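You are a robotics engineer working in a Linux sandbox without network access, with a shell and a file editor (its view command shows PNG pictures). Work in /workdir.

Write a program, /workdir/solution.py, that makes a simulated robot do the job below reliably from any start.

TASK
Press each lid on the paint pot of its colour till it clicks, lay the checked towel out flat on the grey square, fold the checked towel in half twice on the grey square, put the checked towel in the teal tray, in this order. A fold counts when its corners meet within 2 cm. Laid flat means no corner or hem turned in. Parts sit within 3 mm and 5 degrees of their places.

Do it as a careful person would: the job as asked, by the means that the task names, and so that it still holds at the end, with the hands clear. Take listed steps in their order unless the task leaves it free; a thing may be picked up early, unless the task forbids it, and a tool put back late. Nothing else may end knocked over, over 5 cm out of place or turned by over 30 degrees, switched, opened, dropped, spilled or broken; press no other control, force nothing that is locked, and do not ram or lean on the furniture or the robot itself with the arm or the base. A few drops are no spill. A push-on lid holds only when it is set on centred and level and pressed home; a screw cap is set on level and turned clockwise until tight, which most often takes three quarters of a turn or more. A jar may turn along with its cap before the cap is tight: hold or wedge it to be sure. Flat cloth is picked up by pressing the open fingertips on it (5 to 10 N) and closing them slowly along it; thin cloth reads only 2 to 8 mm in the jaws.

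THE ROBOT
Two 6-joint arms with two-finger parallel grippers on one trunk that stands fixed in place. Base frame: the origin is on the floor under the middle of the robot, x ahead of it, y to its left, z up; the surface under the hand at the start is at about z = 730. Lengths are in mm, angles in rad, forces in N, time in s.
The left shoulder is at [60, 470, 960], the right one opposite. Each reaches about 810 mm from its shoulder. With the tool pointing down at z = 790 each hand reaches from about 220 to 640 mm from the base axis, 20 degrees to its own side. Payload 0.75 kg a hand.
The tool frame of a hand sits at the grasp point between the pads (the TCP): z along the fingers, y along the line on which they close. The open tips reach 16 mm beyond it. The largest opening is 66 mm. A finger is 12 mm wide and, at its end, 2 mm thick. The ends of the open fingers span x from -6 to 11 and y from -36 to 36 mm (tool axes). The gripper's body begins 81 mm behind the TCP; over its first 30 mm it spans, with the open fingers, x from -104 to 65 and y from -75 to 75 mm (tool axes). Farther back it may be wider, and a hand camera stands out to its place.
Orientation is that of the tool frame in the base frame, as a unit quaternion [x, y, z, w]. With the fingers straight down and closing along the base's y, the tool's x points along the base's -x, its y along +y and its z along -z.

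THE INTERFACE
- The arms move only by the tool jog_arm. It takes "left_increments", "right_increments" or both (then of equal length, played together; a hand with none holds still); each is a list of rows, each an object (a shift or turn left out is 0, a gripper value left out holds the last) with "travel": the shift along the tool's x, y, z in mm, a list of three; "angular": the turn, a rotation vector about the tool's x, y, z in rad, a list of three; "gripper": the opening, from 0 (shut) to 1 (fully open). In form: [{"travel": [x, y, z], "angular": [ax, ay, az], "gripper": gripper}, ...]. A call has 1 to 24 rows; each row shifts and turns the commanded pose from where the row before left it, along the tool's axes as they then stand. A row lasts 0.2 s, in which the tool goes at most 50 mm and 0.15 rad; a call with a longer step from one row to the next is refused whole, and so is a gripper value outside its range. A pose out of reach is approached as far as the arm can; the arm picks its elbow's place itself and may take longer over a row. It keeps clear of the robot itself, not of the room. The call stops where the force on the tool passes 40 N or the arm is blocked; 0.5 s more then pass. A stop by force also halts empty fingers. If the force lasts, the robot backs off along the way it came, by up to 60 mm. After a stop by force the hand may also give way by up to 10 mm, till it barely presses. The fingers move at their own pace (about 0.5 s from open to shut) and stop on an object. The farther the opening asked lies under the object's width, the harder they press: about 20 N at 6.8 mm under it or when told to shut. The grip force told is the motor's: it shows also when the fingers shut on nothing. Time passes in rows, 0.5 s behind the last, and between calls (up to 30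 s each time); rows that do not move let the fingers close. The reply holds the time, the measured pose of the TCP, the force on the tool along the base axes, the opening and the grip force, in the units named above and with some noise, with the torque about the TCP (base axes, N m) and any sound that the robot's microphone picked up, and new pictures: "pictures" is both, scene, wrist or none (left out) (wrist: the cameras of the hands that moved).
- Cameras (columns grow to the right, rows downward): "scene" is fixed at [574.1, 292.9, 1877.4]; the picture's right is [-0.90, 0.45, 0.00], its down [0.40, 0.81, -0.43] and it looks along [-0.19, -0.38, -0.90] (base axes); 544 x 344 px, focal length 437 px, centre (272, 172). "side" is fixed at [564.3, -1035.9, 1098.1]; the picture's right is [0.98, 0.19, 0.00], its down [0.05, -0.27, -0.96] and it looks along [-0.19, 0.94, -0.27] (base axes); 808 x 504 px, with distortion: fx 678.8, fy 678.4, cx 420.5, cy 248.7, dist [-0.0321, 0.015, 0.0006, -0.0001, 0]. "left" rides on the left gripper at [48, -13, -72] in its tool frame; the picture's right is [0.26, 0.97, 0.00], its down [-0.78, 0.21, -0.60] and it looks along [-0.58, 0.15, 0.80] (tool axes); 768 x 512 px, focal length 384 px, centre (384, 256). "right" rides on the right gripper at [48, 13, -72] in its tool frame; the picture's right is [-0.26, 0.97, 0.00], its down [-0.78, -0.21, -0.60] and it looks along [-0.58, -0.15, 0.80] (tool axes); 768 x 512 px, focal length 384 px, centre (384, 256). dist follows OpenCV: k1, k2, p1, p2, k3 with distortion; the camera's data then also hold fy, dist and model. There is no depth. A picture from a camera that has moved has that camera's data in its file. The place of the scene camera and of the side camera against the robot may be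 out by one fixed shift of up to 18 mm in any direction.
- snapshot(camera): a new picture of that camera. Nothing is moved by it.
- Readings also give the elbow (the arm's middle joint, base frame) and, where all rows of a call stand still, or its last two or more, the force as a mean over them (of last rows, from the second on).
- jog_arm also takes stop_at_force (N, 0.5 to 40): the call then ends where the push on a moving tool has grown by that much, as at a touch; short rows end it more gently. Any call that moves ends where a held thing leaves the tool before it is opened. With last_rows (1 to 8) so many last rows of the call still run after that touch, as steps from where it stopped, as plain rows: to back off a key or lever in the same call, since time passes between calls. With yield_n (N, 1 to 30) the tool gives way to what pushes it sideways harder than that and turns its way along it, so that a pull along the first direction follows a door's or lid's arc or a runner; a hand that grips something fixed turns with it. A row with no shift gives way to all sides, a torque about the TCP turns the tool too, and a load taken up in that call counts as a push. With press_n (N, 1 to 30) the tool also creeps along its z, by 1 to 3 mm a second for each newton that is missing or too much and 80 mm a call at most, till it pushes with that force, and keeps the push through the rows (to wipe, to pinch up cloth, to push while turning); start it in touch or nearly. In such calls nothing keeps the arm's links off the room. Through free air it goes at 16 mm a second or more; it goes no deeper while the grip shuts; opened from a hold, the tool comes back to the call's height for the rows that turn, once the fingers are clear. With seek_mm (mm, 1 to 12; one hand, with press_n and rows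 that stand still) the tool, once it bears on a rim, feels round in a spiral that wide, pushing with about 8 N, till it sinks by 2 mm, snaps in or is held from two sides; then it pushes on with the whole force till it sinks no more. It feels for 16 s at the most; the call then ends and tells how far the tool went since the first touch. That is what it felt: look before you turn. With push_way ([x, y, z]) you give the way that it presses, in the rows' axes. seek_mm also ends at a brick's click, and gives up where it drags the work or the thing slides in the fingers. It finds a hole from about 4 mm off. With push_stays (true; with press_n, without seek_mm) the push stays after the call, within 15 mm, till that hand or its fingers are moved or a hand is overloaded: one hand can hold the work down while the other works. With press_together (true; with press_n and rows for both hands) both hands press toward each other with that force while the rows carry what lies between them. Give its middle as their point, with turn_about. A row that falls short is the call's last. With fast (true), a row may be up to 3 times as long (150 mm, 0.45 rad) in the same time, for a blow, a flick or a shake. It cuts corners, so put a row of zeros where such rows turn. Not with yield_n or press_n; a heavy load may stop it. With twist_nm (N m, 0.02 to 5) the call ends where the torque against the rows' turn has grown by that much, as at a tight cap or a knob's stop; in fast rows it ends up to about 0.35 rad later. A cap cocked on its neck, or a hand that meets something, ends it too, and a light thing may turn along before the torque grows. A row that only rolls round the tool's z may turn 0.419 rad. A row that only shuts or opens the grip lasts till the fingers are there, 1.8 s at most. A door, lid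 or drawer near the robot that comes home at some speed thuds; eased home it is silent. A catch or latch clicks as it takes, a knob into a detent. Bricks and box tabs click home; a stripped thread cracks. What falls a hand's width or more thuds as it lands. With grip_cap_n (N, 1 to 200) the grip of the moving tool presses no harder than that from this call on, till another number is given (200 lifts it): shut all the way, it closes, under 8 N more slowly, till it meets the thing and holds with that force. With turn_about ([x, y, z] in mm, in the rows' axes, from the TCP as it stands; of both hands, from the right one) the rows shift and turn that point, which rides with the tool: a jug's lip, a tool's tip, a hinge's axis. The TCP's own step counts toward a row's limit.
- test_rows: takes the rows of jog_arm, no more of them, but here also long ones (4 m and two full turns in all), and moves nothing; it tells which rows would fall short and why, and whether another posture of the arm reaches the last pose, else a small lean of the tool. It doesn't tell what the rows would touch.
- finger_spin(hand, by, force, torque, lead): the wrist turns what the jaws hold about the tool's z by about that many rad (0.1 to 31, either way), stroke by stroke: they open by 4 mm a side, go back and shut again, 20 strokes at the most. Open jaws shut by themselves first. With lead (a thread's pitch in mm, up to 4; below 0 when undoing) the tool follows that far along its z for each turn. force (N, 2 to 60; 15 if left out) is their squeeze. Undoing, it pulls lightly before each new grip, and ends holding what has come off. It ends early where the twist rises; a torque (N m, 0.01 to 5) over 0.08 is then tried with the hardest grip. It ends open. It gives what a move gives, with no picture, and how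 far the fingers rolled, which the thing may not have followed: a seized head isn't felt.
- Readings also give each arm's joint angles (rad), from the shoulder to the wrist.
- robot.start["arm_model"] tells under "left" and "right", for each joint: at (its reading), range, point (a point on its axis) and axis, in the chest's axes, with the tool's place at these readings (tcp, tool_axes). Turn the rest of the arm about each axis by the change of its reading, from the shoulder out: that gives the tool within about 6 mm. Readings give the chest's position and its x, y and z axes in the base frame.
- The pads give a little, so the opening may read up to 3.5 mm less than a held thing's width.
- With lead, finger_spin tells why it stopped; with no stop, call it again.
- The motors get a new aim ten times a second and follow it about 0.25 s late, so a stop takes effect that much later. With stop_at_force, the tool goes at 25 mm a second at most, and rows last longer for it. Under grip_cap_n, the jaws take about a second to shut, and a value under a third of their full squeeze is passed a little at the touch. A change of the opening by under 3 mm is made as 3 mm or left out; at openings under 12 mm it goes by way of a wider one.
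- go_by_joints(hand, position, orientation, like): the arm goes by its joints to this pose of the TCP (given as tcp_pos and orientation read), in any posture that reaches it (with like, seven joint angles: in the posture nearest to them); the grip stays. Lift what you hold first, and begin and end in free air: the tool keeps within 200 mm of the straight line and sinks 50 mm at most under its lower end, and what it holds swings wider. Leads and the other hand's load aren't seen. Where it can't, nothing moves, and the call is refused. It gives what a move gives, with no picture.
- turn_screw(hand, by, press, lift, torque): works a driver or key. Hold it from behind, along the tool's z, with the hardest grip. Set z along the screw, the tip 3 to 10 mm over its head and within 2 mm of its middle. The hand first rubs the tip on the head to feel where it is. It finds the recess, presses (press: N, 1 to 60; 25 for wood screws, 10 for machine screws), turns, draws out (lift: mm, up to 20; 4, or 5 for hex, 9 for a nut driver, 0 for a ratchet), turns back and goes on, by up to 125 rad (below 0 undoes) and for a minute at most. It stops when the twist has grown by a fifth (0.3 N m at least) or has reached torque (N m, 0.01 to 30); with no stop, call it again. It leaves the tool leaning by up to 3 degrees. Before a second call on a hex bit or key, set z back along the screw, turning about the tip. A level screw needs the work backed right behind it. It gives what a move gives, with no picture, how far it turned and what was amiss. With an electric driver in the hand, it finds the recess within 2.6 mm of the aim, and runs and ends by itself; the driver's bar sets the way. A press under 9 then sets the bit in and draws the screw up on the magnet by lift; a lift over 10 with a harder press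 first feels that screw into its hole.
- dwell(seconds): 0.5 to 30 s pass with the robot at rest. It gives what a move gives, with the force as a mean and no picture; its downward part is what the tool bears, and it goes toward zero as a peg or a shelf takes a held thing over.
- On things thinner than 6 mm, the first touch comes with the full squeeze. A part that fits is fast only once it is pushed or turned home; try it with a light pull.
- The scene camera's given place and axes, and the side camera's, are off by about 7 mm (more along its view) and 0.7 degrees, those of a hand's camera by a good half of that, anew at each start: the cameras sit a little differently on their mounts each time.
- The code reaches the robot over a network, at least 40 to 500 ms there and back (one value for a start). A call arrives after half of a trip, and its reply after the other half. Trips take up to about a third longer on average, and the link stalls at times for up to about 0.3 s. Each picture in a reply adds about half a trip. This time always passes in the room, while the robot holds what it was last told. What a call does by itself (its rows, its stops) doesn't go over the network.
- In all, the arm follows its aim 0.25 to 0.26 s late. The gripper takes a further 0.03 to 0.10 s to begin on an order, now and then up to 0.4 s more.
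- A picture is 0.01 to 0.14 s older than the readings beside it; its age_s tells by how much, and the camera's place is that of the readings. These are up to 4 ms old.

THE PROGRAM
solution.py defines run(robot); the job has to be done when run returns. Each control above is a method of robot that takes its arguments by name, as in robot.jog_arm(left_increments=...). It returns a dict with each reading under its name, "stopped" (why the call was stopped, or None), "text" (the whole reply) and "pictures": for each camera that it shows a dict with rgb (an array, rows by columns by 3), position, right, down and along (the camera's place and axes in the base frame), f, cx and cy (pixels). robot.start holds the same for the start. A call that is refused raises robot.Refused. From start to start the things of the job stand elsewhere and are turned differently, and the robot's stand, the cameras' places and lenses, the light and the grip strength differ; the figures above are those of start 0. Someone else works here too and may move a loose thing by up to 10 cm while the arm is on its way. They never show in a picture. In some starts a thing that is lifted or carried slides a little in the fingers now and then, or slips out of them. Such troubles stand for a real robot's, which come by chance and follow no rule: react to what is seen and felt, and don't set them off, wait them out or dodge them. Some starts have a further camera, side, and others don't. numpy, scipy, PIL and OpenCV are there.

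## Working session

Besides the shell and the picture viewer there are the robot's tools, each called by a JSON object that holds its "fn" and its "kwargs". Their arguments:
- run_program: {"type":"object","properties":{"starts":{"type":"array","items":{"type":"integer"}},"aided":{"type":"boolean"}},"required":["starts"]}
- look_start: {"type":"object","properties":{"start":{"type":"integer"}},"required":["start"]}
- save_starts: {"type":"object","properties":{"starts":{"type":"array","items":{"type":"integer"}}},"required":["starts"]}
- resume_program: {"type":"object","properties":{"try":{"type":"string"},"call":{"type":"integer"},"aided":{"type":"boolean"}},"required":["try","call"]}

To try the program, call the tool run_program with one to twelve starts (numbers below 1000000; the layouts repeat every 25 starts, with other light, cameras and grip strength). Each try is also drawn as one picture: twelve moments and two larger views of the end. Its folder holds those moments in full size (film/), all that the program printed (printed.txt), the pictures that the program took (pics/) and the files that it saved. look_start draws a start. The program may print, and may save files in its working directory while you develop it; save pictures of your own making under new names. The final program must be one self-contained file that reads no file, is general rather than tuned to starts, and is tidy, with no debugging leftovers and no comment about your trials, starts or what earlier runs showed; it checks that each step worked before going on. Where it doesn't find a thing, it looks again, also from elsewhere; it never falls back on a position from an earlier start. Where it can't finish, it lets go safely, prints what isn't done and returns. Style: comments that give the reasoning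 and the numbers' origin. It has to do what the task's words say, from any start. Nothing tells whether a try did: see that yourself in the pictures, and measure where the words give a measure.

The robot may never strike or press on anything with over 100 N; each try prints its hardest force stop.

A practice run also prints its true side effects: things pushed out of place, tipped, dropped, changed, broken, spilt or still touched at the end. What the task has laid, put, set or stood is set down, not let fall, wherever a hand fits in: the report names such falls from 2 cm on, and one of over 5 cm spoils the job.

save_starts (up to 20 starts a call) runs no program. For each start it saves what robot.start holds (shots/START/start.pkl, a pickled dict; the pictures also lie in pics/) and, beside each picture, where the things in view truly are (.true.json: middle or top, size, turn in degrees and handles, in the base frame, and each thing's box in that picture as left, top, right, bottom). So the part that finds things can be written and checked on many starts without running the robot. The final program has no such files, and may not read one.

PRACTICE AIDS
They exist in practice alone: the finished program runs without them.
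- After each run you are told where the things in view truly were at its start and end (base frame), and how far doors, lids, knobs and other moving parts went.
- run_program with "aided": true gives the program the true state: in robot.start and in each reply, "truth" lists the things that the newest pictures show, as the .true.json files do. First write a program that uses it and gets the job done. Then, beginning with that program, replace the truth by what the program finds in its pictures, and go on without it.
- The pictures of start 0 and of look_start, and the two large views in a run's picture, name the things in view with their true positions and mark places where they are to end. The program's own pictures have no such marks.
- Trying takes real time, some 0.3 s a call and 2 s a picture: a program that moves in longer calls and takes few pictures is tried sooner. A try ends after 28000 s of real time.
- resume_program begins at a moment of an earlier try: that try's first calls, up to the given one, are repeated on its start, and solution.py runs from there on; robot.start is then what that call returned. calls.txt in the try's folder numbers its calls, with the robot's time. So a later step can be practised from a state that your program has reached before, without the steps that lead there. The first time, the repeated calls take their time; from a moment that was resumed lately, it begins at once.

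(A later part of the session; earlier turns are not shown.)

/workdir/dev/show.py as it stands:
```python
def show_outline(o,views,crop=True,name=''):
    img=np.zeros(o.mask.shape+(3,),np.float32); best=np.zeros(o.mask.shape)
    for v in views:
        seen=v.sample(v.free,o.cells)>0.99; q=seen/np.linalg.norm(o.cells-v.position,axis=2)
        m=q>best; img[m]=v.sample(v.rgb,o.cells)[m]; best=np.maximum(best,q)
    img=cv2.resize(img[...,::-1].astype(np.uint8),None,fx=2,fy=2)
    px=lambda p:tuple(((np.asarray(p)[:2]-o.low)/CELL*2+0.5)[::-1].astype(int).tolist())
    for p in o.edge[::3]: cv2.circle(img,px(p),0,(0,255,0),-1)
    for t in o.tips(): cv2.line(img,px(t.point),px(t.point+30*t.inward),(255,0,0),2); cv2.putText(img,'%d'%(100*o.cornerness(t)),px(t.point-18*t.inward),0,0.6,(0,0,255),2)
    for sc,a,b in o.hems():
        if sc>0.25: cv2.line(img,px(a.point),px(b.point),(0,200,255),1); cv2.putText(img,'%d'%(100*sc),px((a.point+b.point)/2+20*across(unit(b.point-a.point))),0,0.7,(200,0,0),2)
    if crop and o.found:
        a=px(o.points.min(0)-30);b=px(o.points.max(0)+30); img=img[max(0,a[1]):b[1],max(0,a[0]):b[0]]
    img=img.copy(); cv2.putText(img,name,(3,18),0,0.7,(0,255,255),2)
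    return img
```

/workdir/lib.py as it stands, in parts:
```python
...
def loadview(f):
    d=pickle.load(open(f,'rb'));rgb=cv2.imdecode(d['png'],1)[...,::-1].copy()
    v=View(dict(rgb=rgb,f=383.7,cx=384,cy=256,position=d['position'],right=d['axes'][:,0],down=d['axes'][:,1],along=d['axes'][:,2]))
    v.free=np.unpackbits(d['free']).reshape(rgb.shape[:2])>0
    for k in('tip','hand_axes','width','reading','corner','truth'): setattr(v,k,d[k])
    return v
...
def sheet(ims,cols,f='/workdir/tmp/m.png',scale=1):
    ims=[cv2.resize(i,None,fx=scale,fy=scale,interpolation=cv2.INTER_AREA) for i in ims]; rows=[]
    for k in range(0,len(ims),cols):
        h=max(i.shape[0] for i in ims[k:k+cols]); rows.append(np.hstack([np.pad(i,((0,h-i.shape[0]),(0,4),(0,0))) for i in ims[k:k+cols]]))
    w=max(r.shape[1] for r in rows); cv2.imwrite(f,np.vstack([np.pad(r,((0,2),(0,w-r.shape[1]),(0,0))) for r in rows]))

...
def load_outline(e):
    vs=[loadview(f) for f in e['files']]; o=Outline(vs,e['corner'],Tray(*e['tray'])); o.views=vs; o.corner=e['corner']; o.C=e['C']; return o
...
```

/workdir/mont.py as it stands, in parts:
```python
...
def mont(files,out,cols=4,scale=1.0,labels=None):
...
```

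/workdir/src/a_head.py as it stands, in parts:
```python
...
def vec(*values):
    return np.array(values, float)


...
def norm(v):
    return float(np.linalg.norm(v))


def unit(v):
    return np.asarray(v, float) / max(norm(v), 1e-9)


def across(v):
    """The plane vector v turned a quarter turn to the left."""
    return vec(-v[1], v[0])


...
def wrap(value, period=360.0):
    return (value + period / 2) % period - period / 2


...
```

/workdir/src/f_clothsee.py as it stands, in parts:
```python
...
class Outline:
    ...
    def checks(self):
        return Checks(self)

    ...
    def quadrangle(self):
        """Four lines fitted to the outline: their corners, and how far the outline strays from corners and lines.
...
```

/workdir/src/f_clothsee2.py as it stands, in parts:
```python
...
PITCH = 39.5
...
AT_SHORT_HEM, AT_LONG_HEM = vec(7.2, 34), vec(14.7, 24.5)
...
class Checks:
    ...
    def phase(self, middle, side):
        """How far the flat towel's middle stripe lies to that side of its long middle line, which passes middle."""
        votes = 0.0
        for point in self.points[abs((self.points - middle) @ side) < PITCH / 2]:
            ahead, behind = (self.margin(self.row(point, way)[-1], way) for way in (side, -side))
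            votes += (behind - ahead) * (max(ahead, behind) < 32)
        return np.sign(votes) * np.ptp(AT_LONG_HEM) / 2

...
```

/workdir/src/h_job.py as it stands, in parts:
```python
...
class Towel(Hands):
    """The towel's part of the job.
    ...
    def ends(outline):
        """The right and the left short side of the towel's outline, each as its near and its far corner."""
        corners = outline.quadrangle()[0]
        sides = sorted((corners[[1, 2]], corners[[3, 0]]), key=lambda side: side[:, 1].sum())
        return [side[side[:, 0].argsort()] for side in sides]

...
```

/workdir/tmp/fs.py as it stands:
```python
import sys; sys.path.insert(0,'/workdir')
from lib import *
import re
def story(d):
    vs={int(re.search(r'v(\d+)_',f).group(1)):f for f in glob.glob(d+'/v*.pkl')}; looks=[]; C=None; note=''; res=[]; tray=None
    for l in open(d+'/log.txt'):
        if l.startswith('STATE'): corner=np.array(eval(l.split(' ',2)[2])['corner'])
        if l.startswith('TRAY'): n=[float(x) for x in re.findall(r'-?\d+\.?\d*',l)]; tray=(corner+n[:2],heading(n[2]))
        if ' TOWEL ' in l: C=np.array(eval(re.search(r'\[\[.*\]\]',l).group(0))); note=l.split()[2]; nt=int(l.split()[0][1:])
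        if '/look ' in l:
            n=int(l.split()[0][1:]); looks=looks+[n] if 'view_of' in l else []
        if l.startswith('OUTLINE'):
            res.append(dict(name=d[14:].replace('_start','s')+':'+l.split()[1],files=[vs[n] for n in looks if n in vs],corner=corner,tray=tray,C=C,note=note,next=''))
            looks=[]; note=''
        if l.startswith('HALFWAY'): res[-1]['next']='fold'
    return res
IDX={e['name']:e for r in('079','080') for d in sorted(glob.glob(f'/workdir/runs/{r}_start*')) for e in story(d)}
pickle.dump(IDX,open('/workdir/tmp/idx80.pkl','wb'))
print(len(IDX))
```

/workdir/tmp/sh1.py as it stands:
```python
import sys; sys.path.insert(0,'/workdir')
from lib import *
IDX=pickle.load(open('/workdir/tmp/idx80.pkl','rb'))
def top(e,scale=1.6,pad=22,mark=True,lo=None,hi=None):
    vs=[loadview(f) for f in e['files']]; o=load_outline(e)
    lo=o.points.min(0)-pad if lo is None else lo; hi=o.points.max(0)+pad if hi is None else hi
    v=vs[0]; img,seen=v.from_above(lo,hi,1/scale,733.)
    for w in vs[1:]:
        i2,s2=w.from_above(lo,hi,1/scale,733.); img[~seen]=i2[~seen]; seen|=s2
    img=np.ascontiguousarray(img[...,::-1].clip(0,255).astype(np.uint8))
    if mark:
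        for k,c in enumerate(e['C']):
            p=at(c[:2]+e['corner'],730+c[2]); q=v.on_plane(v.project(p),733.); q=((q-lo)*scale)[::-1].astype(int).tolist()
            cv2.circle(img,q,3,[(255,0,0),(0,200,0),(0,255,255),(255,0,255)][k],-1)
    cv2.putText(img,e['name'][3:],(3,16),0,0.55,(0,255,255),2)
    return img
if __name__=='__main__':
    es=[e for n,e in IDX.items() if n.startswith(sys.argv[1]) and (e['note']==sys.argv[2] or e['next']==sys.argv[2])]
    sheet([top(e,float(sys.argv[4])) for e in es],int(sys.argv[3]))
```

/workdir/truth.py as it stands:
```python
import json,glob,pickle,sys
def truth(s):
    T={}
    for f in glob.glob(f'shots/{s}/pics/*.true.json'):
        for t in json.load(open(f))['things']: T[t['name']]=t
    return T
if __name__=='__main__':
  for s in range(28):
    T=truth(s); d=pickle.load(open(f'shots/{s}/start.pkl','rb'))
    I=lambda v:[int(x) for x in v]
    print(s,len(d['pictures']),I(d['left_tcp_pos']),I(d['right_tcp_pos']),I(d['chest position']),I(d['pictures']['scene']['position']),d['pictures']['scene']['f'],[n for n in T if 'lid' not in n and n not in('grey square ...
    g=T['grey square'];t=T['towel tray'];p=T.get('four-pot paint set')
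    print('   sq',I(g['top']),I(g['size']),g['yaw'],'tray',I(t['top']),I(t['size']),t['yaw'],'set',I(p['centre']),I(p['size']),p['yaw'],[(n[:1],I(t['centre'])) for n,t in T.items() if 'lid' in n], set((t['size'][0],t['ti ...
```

```bash
cd /workdir && cat > tmp/vv.py <<'E'
import sys; sys.path.insert(0,'/workdir')
from lib import *
d=sys.argv[1]; ns=sys.argv[4:]
ims=[loadview(glob.glob(f'/workdir/runs/{d}/v{int(n):03d}_*.pkl')[0]).rgb[...,::-1].copy() for n in ns]
mont(ims,'/workdir/tmp/m.png',int(sys.argv[2]),float(sys.argv[3]),ns)
E
python3 tmp/vv.py 082_start116 3 0.7 111 117 119 121 124 130 132 134 146
```

```text
(no output)
```

View /workdir/tmp/m.png

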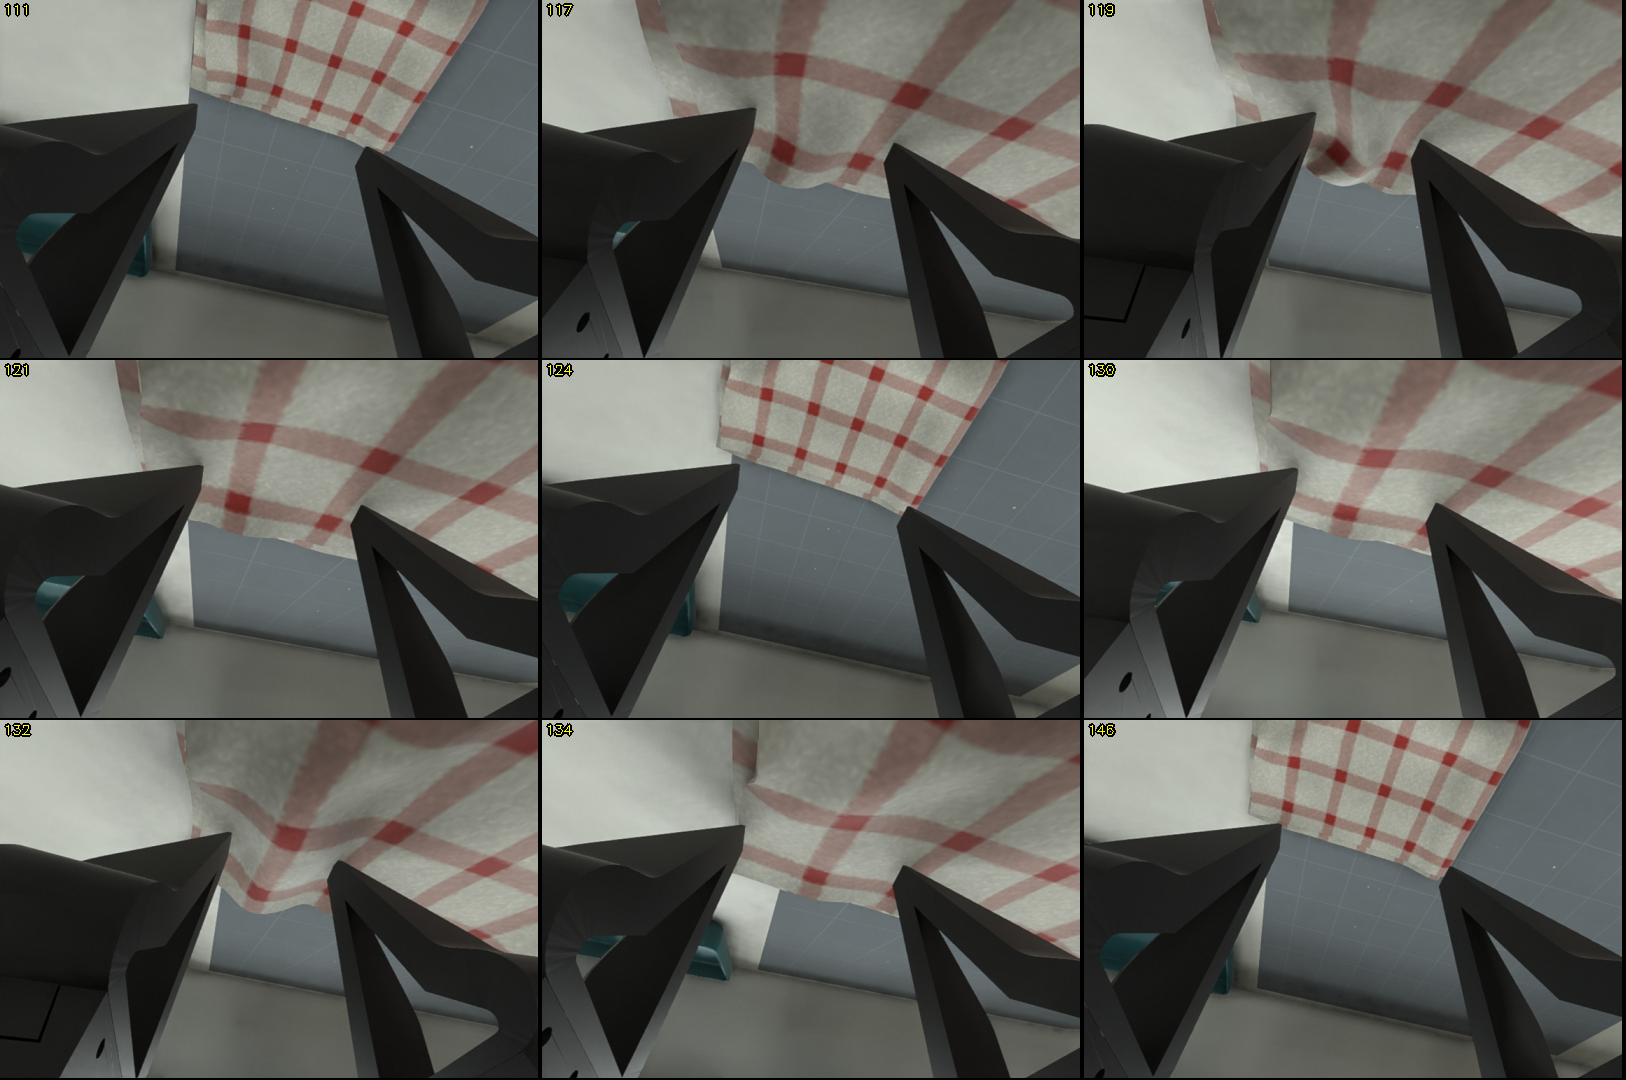

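```bash
cd /workdir && sed -i "s/for r in('079','080')/for r in('079','080','081','082')/" tmp/fs.py && python3 tmp/fs.py && cat > tmp/lat.py <<'E'
import sys; sys.path.insert(0,'/workdir'); sys.path.insert(0,'/workdir/tmp')
from sh1 import *
ims=[]
for n,e in IDX.items():
    if e['note']!='step2' or np.ptp(e['C'][:,1])>100: continue
    o=load_outline(e); cs=o.quadrangle()[0]; C=e['C']
    right,left=Towel.ends(o); c=right[1]; u=unit(left[1]-c); v=across(u)
    P=np.array([[(p-c)@u,(p-c)@v] for p in o.checks.points]); T=[[int((q[:2]+e['corner']-c)@w) for w in (u,v)]+[int(q[2])] for q in C[np.argsort(C[:,2])]]
    print(n,'len far %.0f near %.0f'%(norm(left[1]-c),norm(left[0]-right[0])),T)
    for lo,hi in((0,42),(42,82)):
        R=P[(P[:,1]>lo)&(P[:,1]<hi)]; print('     ',R[R[:,0].argsort()].round().astype(int).tolist())
    ims.append(top(e,2.2,12))
sheet(ims,4)
E
python3 tmp/lat.py
```

```text
817
079s127:206 len far 202 near 199 [[3, 8, 2], [7, 5, 2], [-1, 5, 3], [12, 8, 17]]
      [[42, 29], [82, 30], [122, 31], [162, 32]]
      [[40, 69], [80, 70], [120, 71], [160, 72]]
079s133:420 len far 210 near 197 [[2, 8, 4], [4, 3, 8], [27, 16, 9], [0, 14, 17]]
      [[4, 33], [32, 28], [72, 25], [111, 22], [151, 21], [190, 15]]
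      [[24, 56], [62, 67], [73, 62], [112, 62], [149, 60], [187, 55]]
079s140:452 len far 201 near 197 [[2, 7, 1], [3, 4, 3], [-3, 11, 4], [7, 13, 17]]
      [[39, 31], [79, 30], [119, 30], [159, 31]]
      [[39, 70], [78, 70], [118, 71], [158, 71]]
079s144:439 len far 204 near 198 [[3, 14, 3], [-1, 26, 3], [1, 18, 3], [22, 9, 7]]
      [[11, 28], [27, 14], [65, 15], [104, 17], [144, 21], [185, 20]]
      [[13, 68], [26, 53], [64, 52], [103, 57], [142, 61], [182, 61]]
080s109:426 len far 197 near 200 [[0, 5, 2], [3, 1, 5], [0, 4, 6], [5, 7, 16]]
      [[0, 26], [7, 18], [47, 20], [87, 20], [127, 21], [166, 20]]
      [[0, 65], [7, 56], [46, 60], [86, 61], [126, 61], [165, 60]]
080s111:295 len far 203 near 198 [[4, 8, 4], [5, 7, 6], [0, 7, 11], [8, 11, 18]]
      [[40, 29], [80, 29], [120, 29], [160, 32]]
      [[38, 67], [78, 68], [117, 70], [157, 72]]
080s113:366 len far 219 near 202 [[-2, 12, 1], [4, 5, 1], [3, 12, 11], [37, 25, 19]]
      [[74, 35], [110, 33], [149, 32], [189, 29]]
      [[75, 62], [113, 71], [149, 73], [188, 66]]
080s116:412 len far 204 near 205 [[16, 17, 1], [5, -5, 9], [31, 7, 9], [5, 7, 16]]
      [[64, 22], [103, 23], [142, 25], [177, 17]]
      [[2, 59], [63, 60], [101, 63], [177, 57]]
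080s122:498 len far 201 near 201 [[-1, 5, 1], [-1, 1, 2], [8, 28, 5], [19, 10, 18]]
      [[25, 28], [60, 29], [98, 29], [137, 29], [178, 27]]
      [[17, 65], [58, 69], [97, 69], [136, 69], [177, 68]]
080s129:436 len far 206 near 200 [[0, 15, 1], [4, 12, 2], [11, 7, 8], [30, 12, 9]]
      [[16, 27], [32, 14], [69, 16], [108, 15], [148, 16], [187, 12]]
      [[18, 66], [30, 53], [69, 54], [107, 56], [146, 57], [185, 55]]
080s132:594 len far 201 near 203 [[1, 6, 1], [1, 0, 5], [12, 4, 15], [15, 8, 16]]
      [[6, 23], [48, 17], [88, 17], [128, 18], [168, 18]]
      [[4, 63], [48, 57], [87, 58], [127, 59], [167, 58]]
080s146:308 len far 205 near 198 [[5, 9, 2], [0, 14, 3], [3, 8, 15], [26, 27, 19]]
      [[37, 14], [56, 41], [96, 38], [134, 36], [174, 32]]
      [[59, 80], [97, 79], [132, 70], [169, 69]]
080s148:635 len far 212 near 199 [[19, -1, 1], [13, 19, 2], [2, 10, 9], [28, 10, 14]]
      [[59, 33], [98, 34], [137, 35], [176, 33]]
      [[56, 72], [95, 74], [135, 75], [175, 70]]
081s116:137 len far 199 near 196 [[2, 5, 1], [0, 3, 2], [0, 5, 12], [9, 5, 18]]
      [[39, 17], [79, 19], [117, 19], [157, 20]]
      [[37, 57], [76, 58], [116, 59], [155, 61]]
082s116:124 len far 213 near 196 [[36, 15, 1], [36, 10, 2], [39, 11, 11], [22, 11, 11]]
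      [[44, 22], [84, 23], [124, 22], [165, 22], [207, 17]]
      [[44, 61], [84, 63], [123, 63], [163, 63], [206, 59]]
082s116:137 len far 215 near 192 [[35, 15, 1], [34, 10, 2], [20, 10, 8], [25, 13, 14]]
      [[46, 21], [86, 22], [126, 22], [167, 22], [209, 17]]
      [[45, 60], [85, 62], [125, 63], [165, 63], [208, 59]]
082s116:146 len far 218 near 189 [[24, 17, 1], [23, 12, 2], [8, 11, 7], [11, 15, 11]]
      [[47, 21], [88, 23], [128, 22], [169, 21], [212, 17]]
      [[47, 60], [87, 62], [127, 63], [167, 63], [210, 59]]
```

View /workdir/tmp/m.png

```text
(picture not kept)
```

```bash
cd /workdir && cp -r src src_old6 && cat > tmp/lag.py <<'E'
import sys; sys.path.insert(0,'/workdir'); sys.path.insert(0,'/workdir/tmp')
from sh1 import *
def inset_of(o):
    right,left=(s.mean(0) for s in Towel.ends(o)); way=unit(left-right); mid=(left+right)/2
    ph=o.checks.phase(mid,across(way)); x=(o.checks.points-mid)@way
    sc=[np.median(abs(wrap(x+m,PITCH))) for m in AT_SHORT_HEM]
    return vec(AT_SHORT_HEM[np.argmin(sc)],AT_LONG_HEM.mean()-ph),sc
def lag_of(o,inset):
    right,left=Towel.ends(o); c=right[1]; u=unit(left[1]-c); v=across(u)
    P=(o.checks.points-c)@np.array([u,v]).T
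    P=P[(P[:,0]>33)&(P[:,1]<110)]; P=P[np.linalg.norm(P,axis=1).argsort()]
    ph=np.exp(2j*np.pi*(P-inset)/PITCH)
    lag=wrap(np.angle(ph[:3].mean(0))*PITCH/2/np.pi-14,PITCH)+14
    return lag,abs(ph.mean(0)),len(P),c,u,v,norm(left[1]-c)
inset=None; ims=[]
for n,e in IDX.items():
    if e['next']=='fold': inset,sc=inset_of(load_outline(e)); fl=n
    if e['note'] not in('step2','step3') or np.ptp(e['C'][:,1])>100 or n.startswith('082'): continue
    o=load_outline(e); C=e['C']
    if not o.found: continue
    try: lag,R,k,c,u,v,L=lag_of(o,inset)
    except Exception as x: print(n,x); continue
    T=np.array([[(q[:2]+e['corner']-c)@w for w in (u,v)]+[q[2]] for q in C[np.argsort(C[:,2])]])
    cs,dent,wave=o.quadrangle(); off=np.linalg.norm(np.roll(cs,-1,0)-cs,axis=1)-(197.5,137.5,197.5,137.5)
    print(n,e['note'],inset,'lag',lag,'R %.2f %.2f'%tuple(R),k,'hid %.0f'%(2*L-lag[0]-395),T.astype(int).tolist(),'max',int(np.linalg.norm(C[:,None]-C,axis=2).max()),off.astype(int),'%.0f %.0f'%(dent,wave))
    if e['note']=='step3': ims.append(top(e,1.8,12))
sheet(ims,5)
E
python3 tmp/lag.py
```

```text
079s127:206 step2 [34.  24.5] lag [7.4 4.9] R 0.95 0.98 12 hid 1 [[3, 8, 2], [7, 5, 2], [-1, 5, 3], [12, 8, 17]] max 19 [1 3 4 4] 6 2
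079s127:232 step3 [34.  24.5] lag [3.8 6.2] R 0.97 0.99 11 hid 3 [[4, 8, 1], [6, 5, 1], [1, 6, 2], [4, 12, 15]] max 15 [4 2 3 5] 5 2
079s127:258 step3 [34.  24.5] lag [0.2 3.9] R 0.98 0.98 13 hid 8 [[4, 7, 1], [5, 4, 1], [2, 5, 2], [0, 10, 13]] max 14 [3 0 3 7] 5 2
079s127:284 step3 [34.  24.5] lag [0.5 3.3] R 0.98 0.99 15 hid 7 [[5, 7, 2], [2, 7, 2], [7, 4, 3], [1, 9, 10]] max 10 [5 3 3 5] 5 2
079s127:328 step3 [34.  24.5] lag [18.6  0.5] R 0.94 0.86 13 hid 10 [[12, 9, 7], [7, 10, 7], [4, 15, 7], [18, 12, 18]] max 17 [-18  -2  14   4] 9 3
079s133:420 step2 [ 7.2 14.7] lag [22.5 10.2] R 0.66 0.78 14 hid 3 [[2, 8, 4], [4, 3, 8], [27, 16, 9], [0, 14, 17]] max 29 [ 0 -3 12  0] 4 5
079s133:446 step3 [ 7.2 14.7] lag [22.8  8.7] R 0.75 0.86 14 hid 8 [[15, 7, 7], [14, 4, 11], [28, 17, 12], [9, 16, 17]] max 19 [-8  1 15  2] 13 17
079s133:472 step3 [ 7.2 14.7] lag [21.   6.4] R 0.76 0.91 13 hid 9 [[14, 7, 7], [25, 14, 13], [14, 2, 13], [10, 14, 16]] max 16 [-8  1 14  4] 11 19
079s133:498 step3 [ 7.2 14.7] lag [20.9  6.6] R 0.73 0.86 13 hid 14 [[17, 8, 8], [19, 2, 12], [25, 12, 13], [12, 13, 16]] max 13 [-11   2  17   6] 11 18
079s133:524 step3 [ 7.2 14.7] lag [19.8  5.5] R 0.76 0.79 13 hid 16 [[19, 7, 8], [23, 15, 12], [21, 3, 14], [13, 16, 16]] max 15 [-13   3  17   6] 14 18
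079s133:552 step3 [ 7.2 14.7] lag [ 6.  21.2] R 0.42 0.66 14 hid 33 [[89, 8, 10], [23, 7, 10], [24, 2, 16], [13, 16, 21]] max 77 [-14   4  19   5] 11 23
079s133:580 step3 [ 7.2 14.7] lag [ 6.9 20.1] R 0.38 0.66 14 hid 36 [[24, 5, 6], [91, 8, 10], [23, 1, 11], [11, 15, 13]] max 81 [-14   5  21   5] 14 23
079s133:608 step3 [ 7.2 14.7] lag [ 9.9 21.7] R 0.38 0.65 14 hid 41 [[28, 5, 6], [95, 8, 10], [28, 1, 11], [16, 16, 17]] max 79 [-25  10  25   6] 15 25
079s140:452 step2 [34.  24.5] lag [5.4 6. ] R 0.99 1.00 12 hid 2 [[2, 7, 1], [3, 4, 3], [-3, 11, 4], [7, 13, 17]] max 17 [0 5 3 2] 5 2
079s140:478 step3 [34.  24.5] lag [0.7 6.2] R 0.99 0.99 13 hid 4 [[0, 6, 1], [1, 4, 3], [0, 17, 18], [6, 18, 28]] max 29 [3 6 2 4] 6 4
079s140:504 step3 [34.  24.5] lag [-4.7  5.1] R 0.99 1.00 9 hid -3 [[-3, 9, 3], [-4, 6, 5], [-6, 13, 12], [-4, 17, 20]] max 18 [ 8  8 -3  3] 7 7
079s140:546 step3 [34.  24.5] lag [13.6 -3. ] R 0.93 0.82 11 hid -11 [[6, 2, 6], [10, 3, 8], [6, 10, 13], [17, 7, 17]] max 16 [-12 -15   1   6] 6 4
079s144:439 step2 [ 7.2 14.7] lag [17.9  0.2] R 0.97 0.88 12 hid -5 [[3, 14, 3], [-1, 26, 3], [1, 18, 3], [22, 9, 7]] max 28 [ 0  3  6 -4] 11 5
079s144:482 step3 [ 7.2 14.7] lag [-0.3 -4.1] R 0.38 0.70 13 hid 40 [[27, 28, 5], [1, 21, 7], [10, 10, 13], [40, 11, 14]] max 41 [-10   1  19  14] 13 11
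080s109:426 step2 [ 7.2 14.7] lag [-0.   5.5] R 0.99 0.99 12 hid -1 [[0, 5, 2], [3, 1, 5], [0, 4, 6], [5, 7, 16]] max 15 [2 5 0 3] 8 2
080s109:448 step3 [ 7.2 14.7] lag [-1.4  5.1] R 0.98 0.99 12 hid -5 [[4, 2, 6], [0, 8, 6], [0, 5, 12], [4, 9, 19]] max 14 [ 4  5 -2  3] 6 3
080s109:485 step3 [ 7.2 14.7] lag [-5.   3.3] R 0.99 0.97 12 hid 1 [[4, 20, 5], [0, 11, 10], [-2, 13, 12], [-2, 18, 25]] max 21 [ 4  0 -2  5] 9 6
080s111:295 step2 [34.  24.5] lag [5.6 3.8] R 0.94 0.96 12 hid 6 [[4, 8, 4], [5, 7, 6], [0, 7, 11], [8, 11, 18]] max 15 [ 0  0  5 -1] 11 4
080s111:326 step3 [34.  24.5] lag [ 8.6 -0.3] R 0.92 0.88 13 hid -6 [[3, 5, 7], [0, 3, 8], [-3, 8, 9], [8, 10, 21]] max 17 [-2 -3  1  5] 6 4
080s113:366 step2 [34.  24.5] lag [ 4.1 -1.7] R 0.53 0.46 11 hid 39 [[-2, 12, 1], [4, 5, 1], [3, 12, 11], [37, 25, 19]] max 45 [ 4 -7 21 -2] 12 5
080s116:412 step2 [34.  14.7] lag [29.7  7.1] R 0.79 0.86 10 hid -17 [[16, 17, 1], [5, -5, 9], [31, 7, 9], [5, 7, 16]] max 29 [  7 -14   6  10] 11 6
080s122:498 step2 [ 7.2 24.5] lag [12.2  4.5] R 0.96 1.00 12 hid -6 [[-1, 5, 1], [-1, 1, 2], [8, 28, 5], [19, 10, 18]] max 28 [3 0 3 3] 7 6
080s122:534 step3 [ 7.2 24.5] lag [8.2 0.4] R 0.98 0.97 12 hid -11 [[-1, 7, 5], [0, 5, 6], [1, 17, 9], [11, 10, 19]] max 19 [-1  1 -1  4] 7 3
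080s129:436 step2 [ 7.2 14.7] lag [22.1  0.5] R 0.96 0.98 12 hid -4 [[0, 15, 1], [4, 12, 2], [11, 7, 8], [30, 12, 9]] max 31 [2 8 8 3] 10 6
080s129:473 step3 [ 7.2 14.7] lag [25.5  5. ] R 0.51 0.77 13 hid -10 [[4, 12, 5], [6, 20, 5], [29, 15, 11], [8, 14, 11]] max 25 [-5  0  7  6] 11 7
080s132:594 step2 [34.  14.7] lag [14.4  2.5] R 0.99 0.99 12 hid -8 [[1, 6, 1], [1, 0, 5], [12, 4, 15], [15, 8, 16]] max 20 [5 2 3 5] 7 2
080s132:631 step3 [34.  14.7] lag [7.1 4.5] R 1.00 0.97 12 hid -5 [[4, 12, 5], [3, 4, 13], [6, 9, 17], [13, 14, 22]] max 19 [-2  2  0  6] 8 4
080s146:308 step2 [34.  24.5] lag [24.  19.5] R 0.62 0.47 13 hid -8 [[5, 9, 2], [0, 14, 3], [3, 8, 15], [26, 27, 19]] max 33 [0 0 7 0] 5 4
080s146:343 step3 [34.  24.5] lag [31.  16.5] R 0.54 0.32 10 hid -11 [[10, 21, 9], [0, 14, 9], [29, 27, 13], [0, 9, 14]] max 34 [ 1 -8 10  5] 7 5
080s148:635 step2 [34.  24.5] lag [23.6  8.4] R 0.89 0.86 11 hid 4 [[19, -1, 1], [13, 19, 2], [2, 10, 9], [28, 10, 14]] max 26 [ 1 -3 14 -2] 10 7
081s116:137 step2 [34.  14.7] lag [4.5 2.9] R 0.95 0.98 12 hid -2 [[2, 5, 1], [0, 3, 2], [0, 5, 12], [9, 5, 18]] max 18 [-1  4  1  2] 6 4
```

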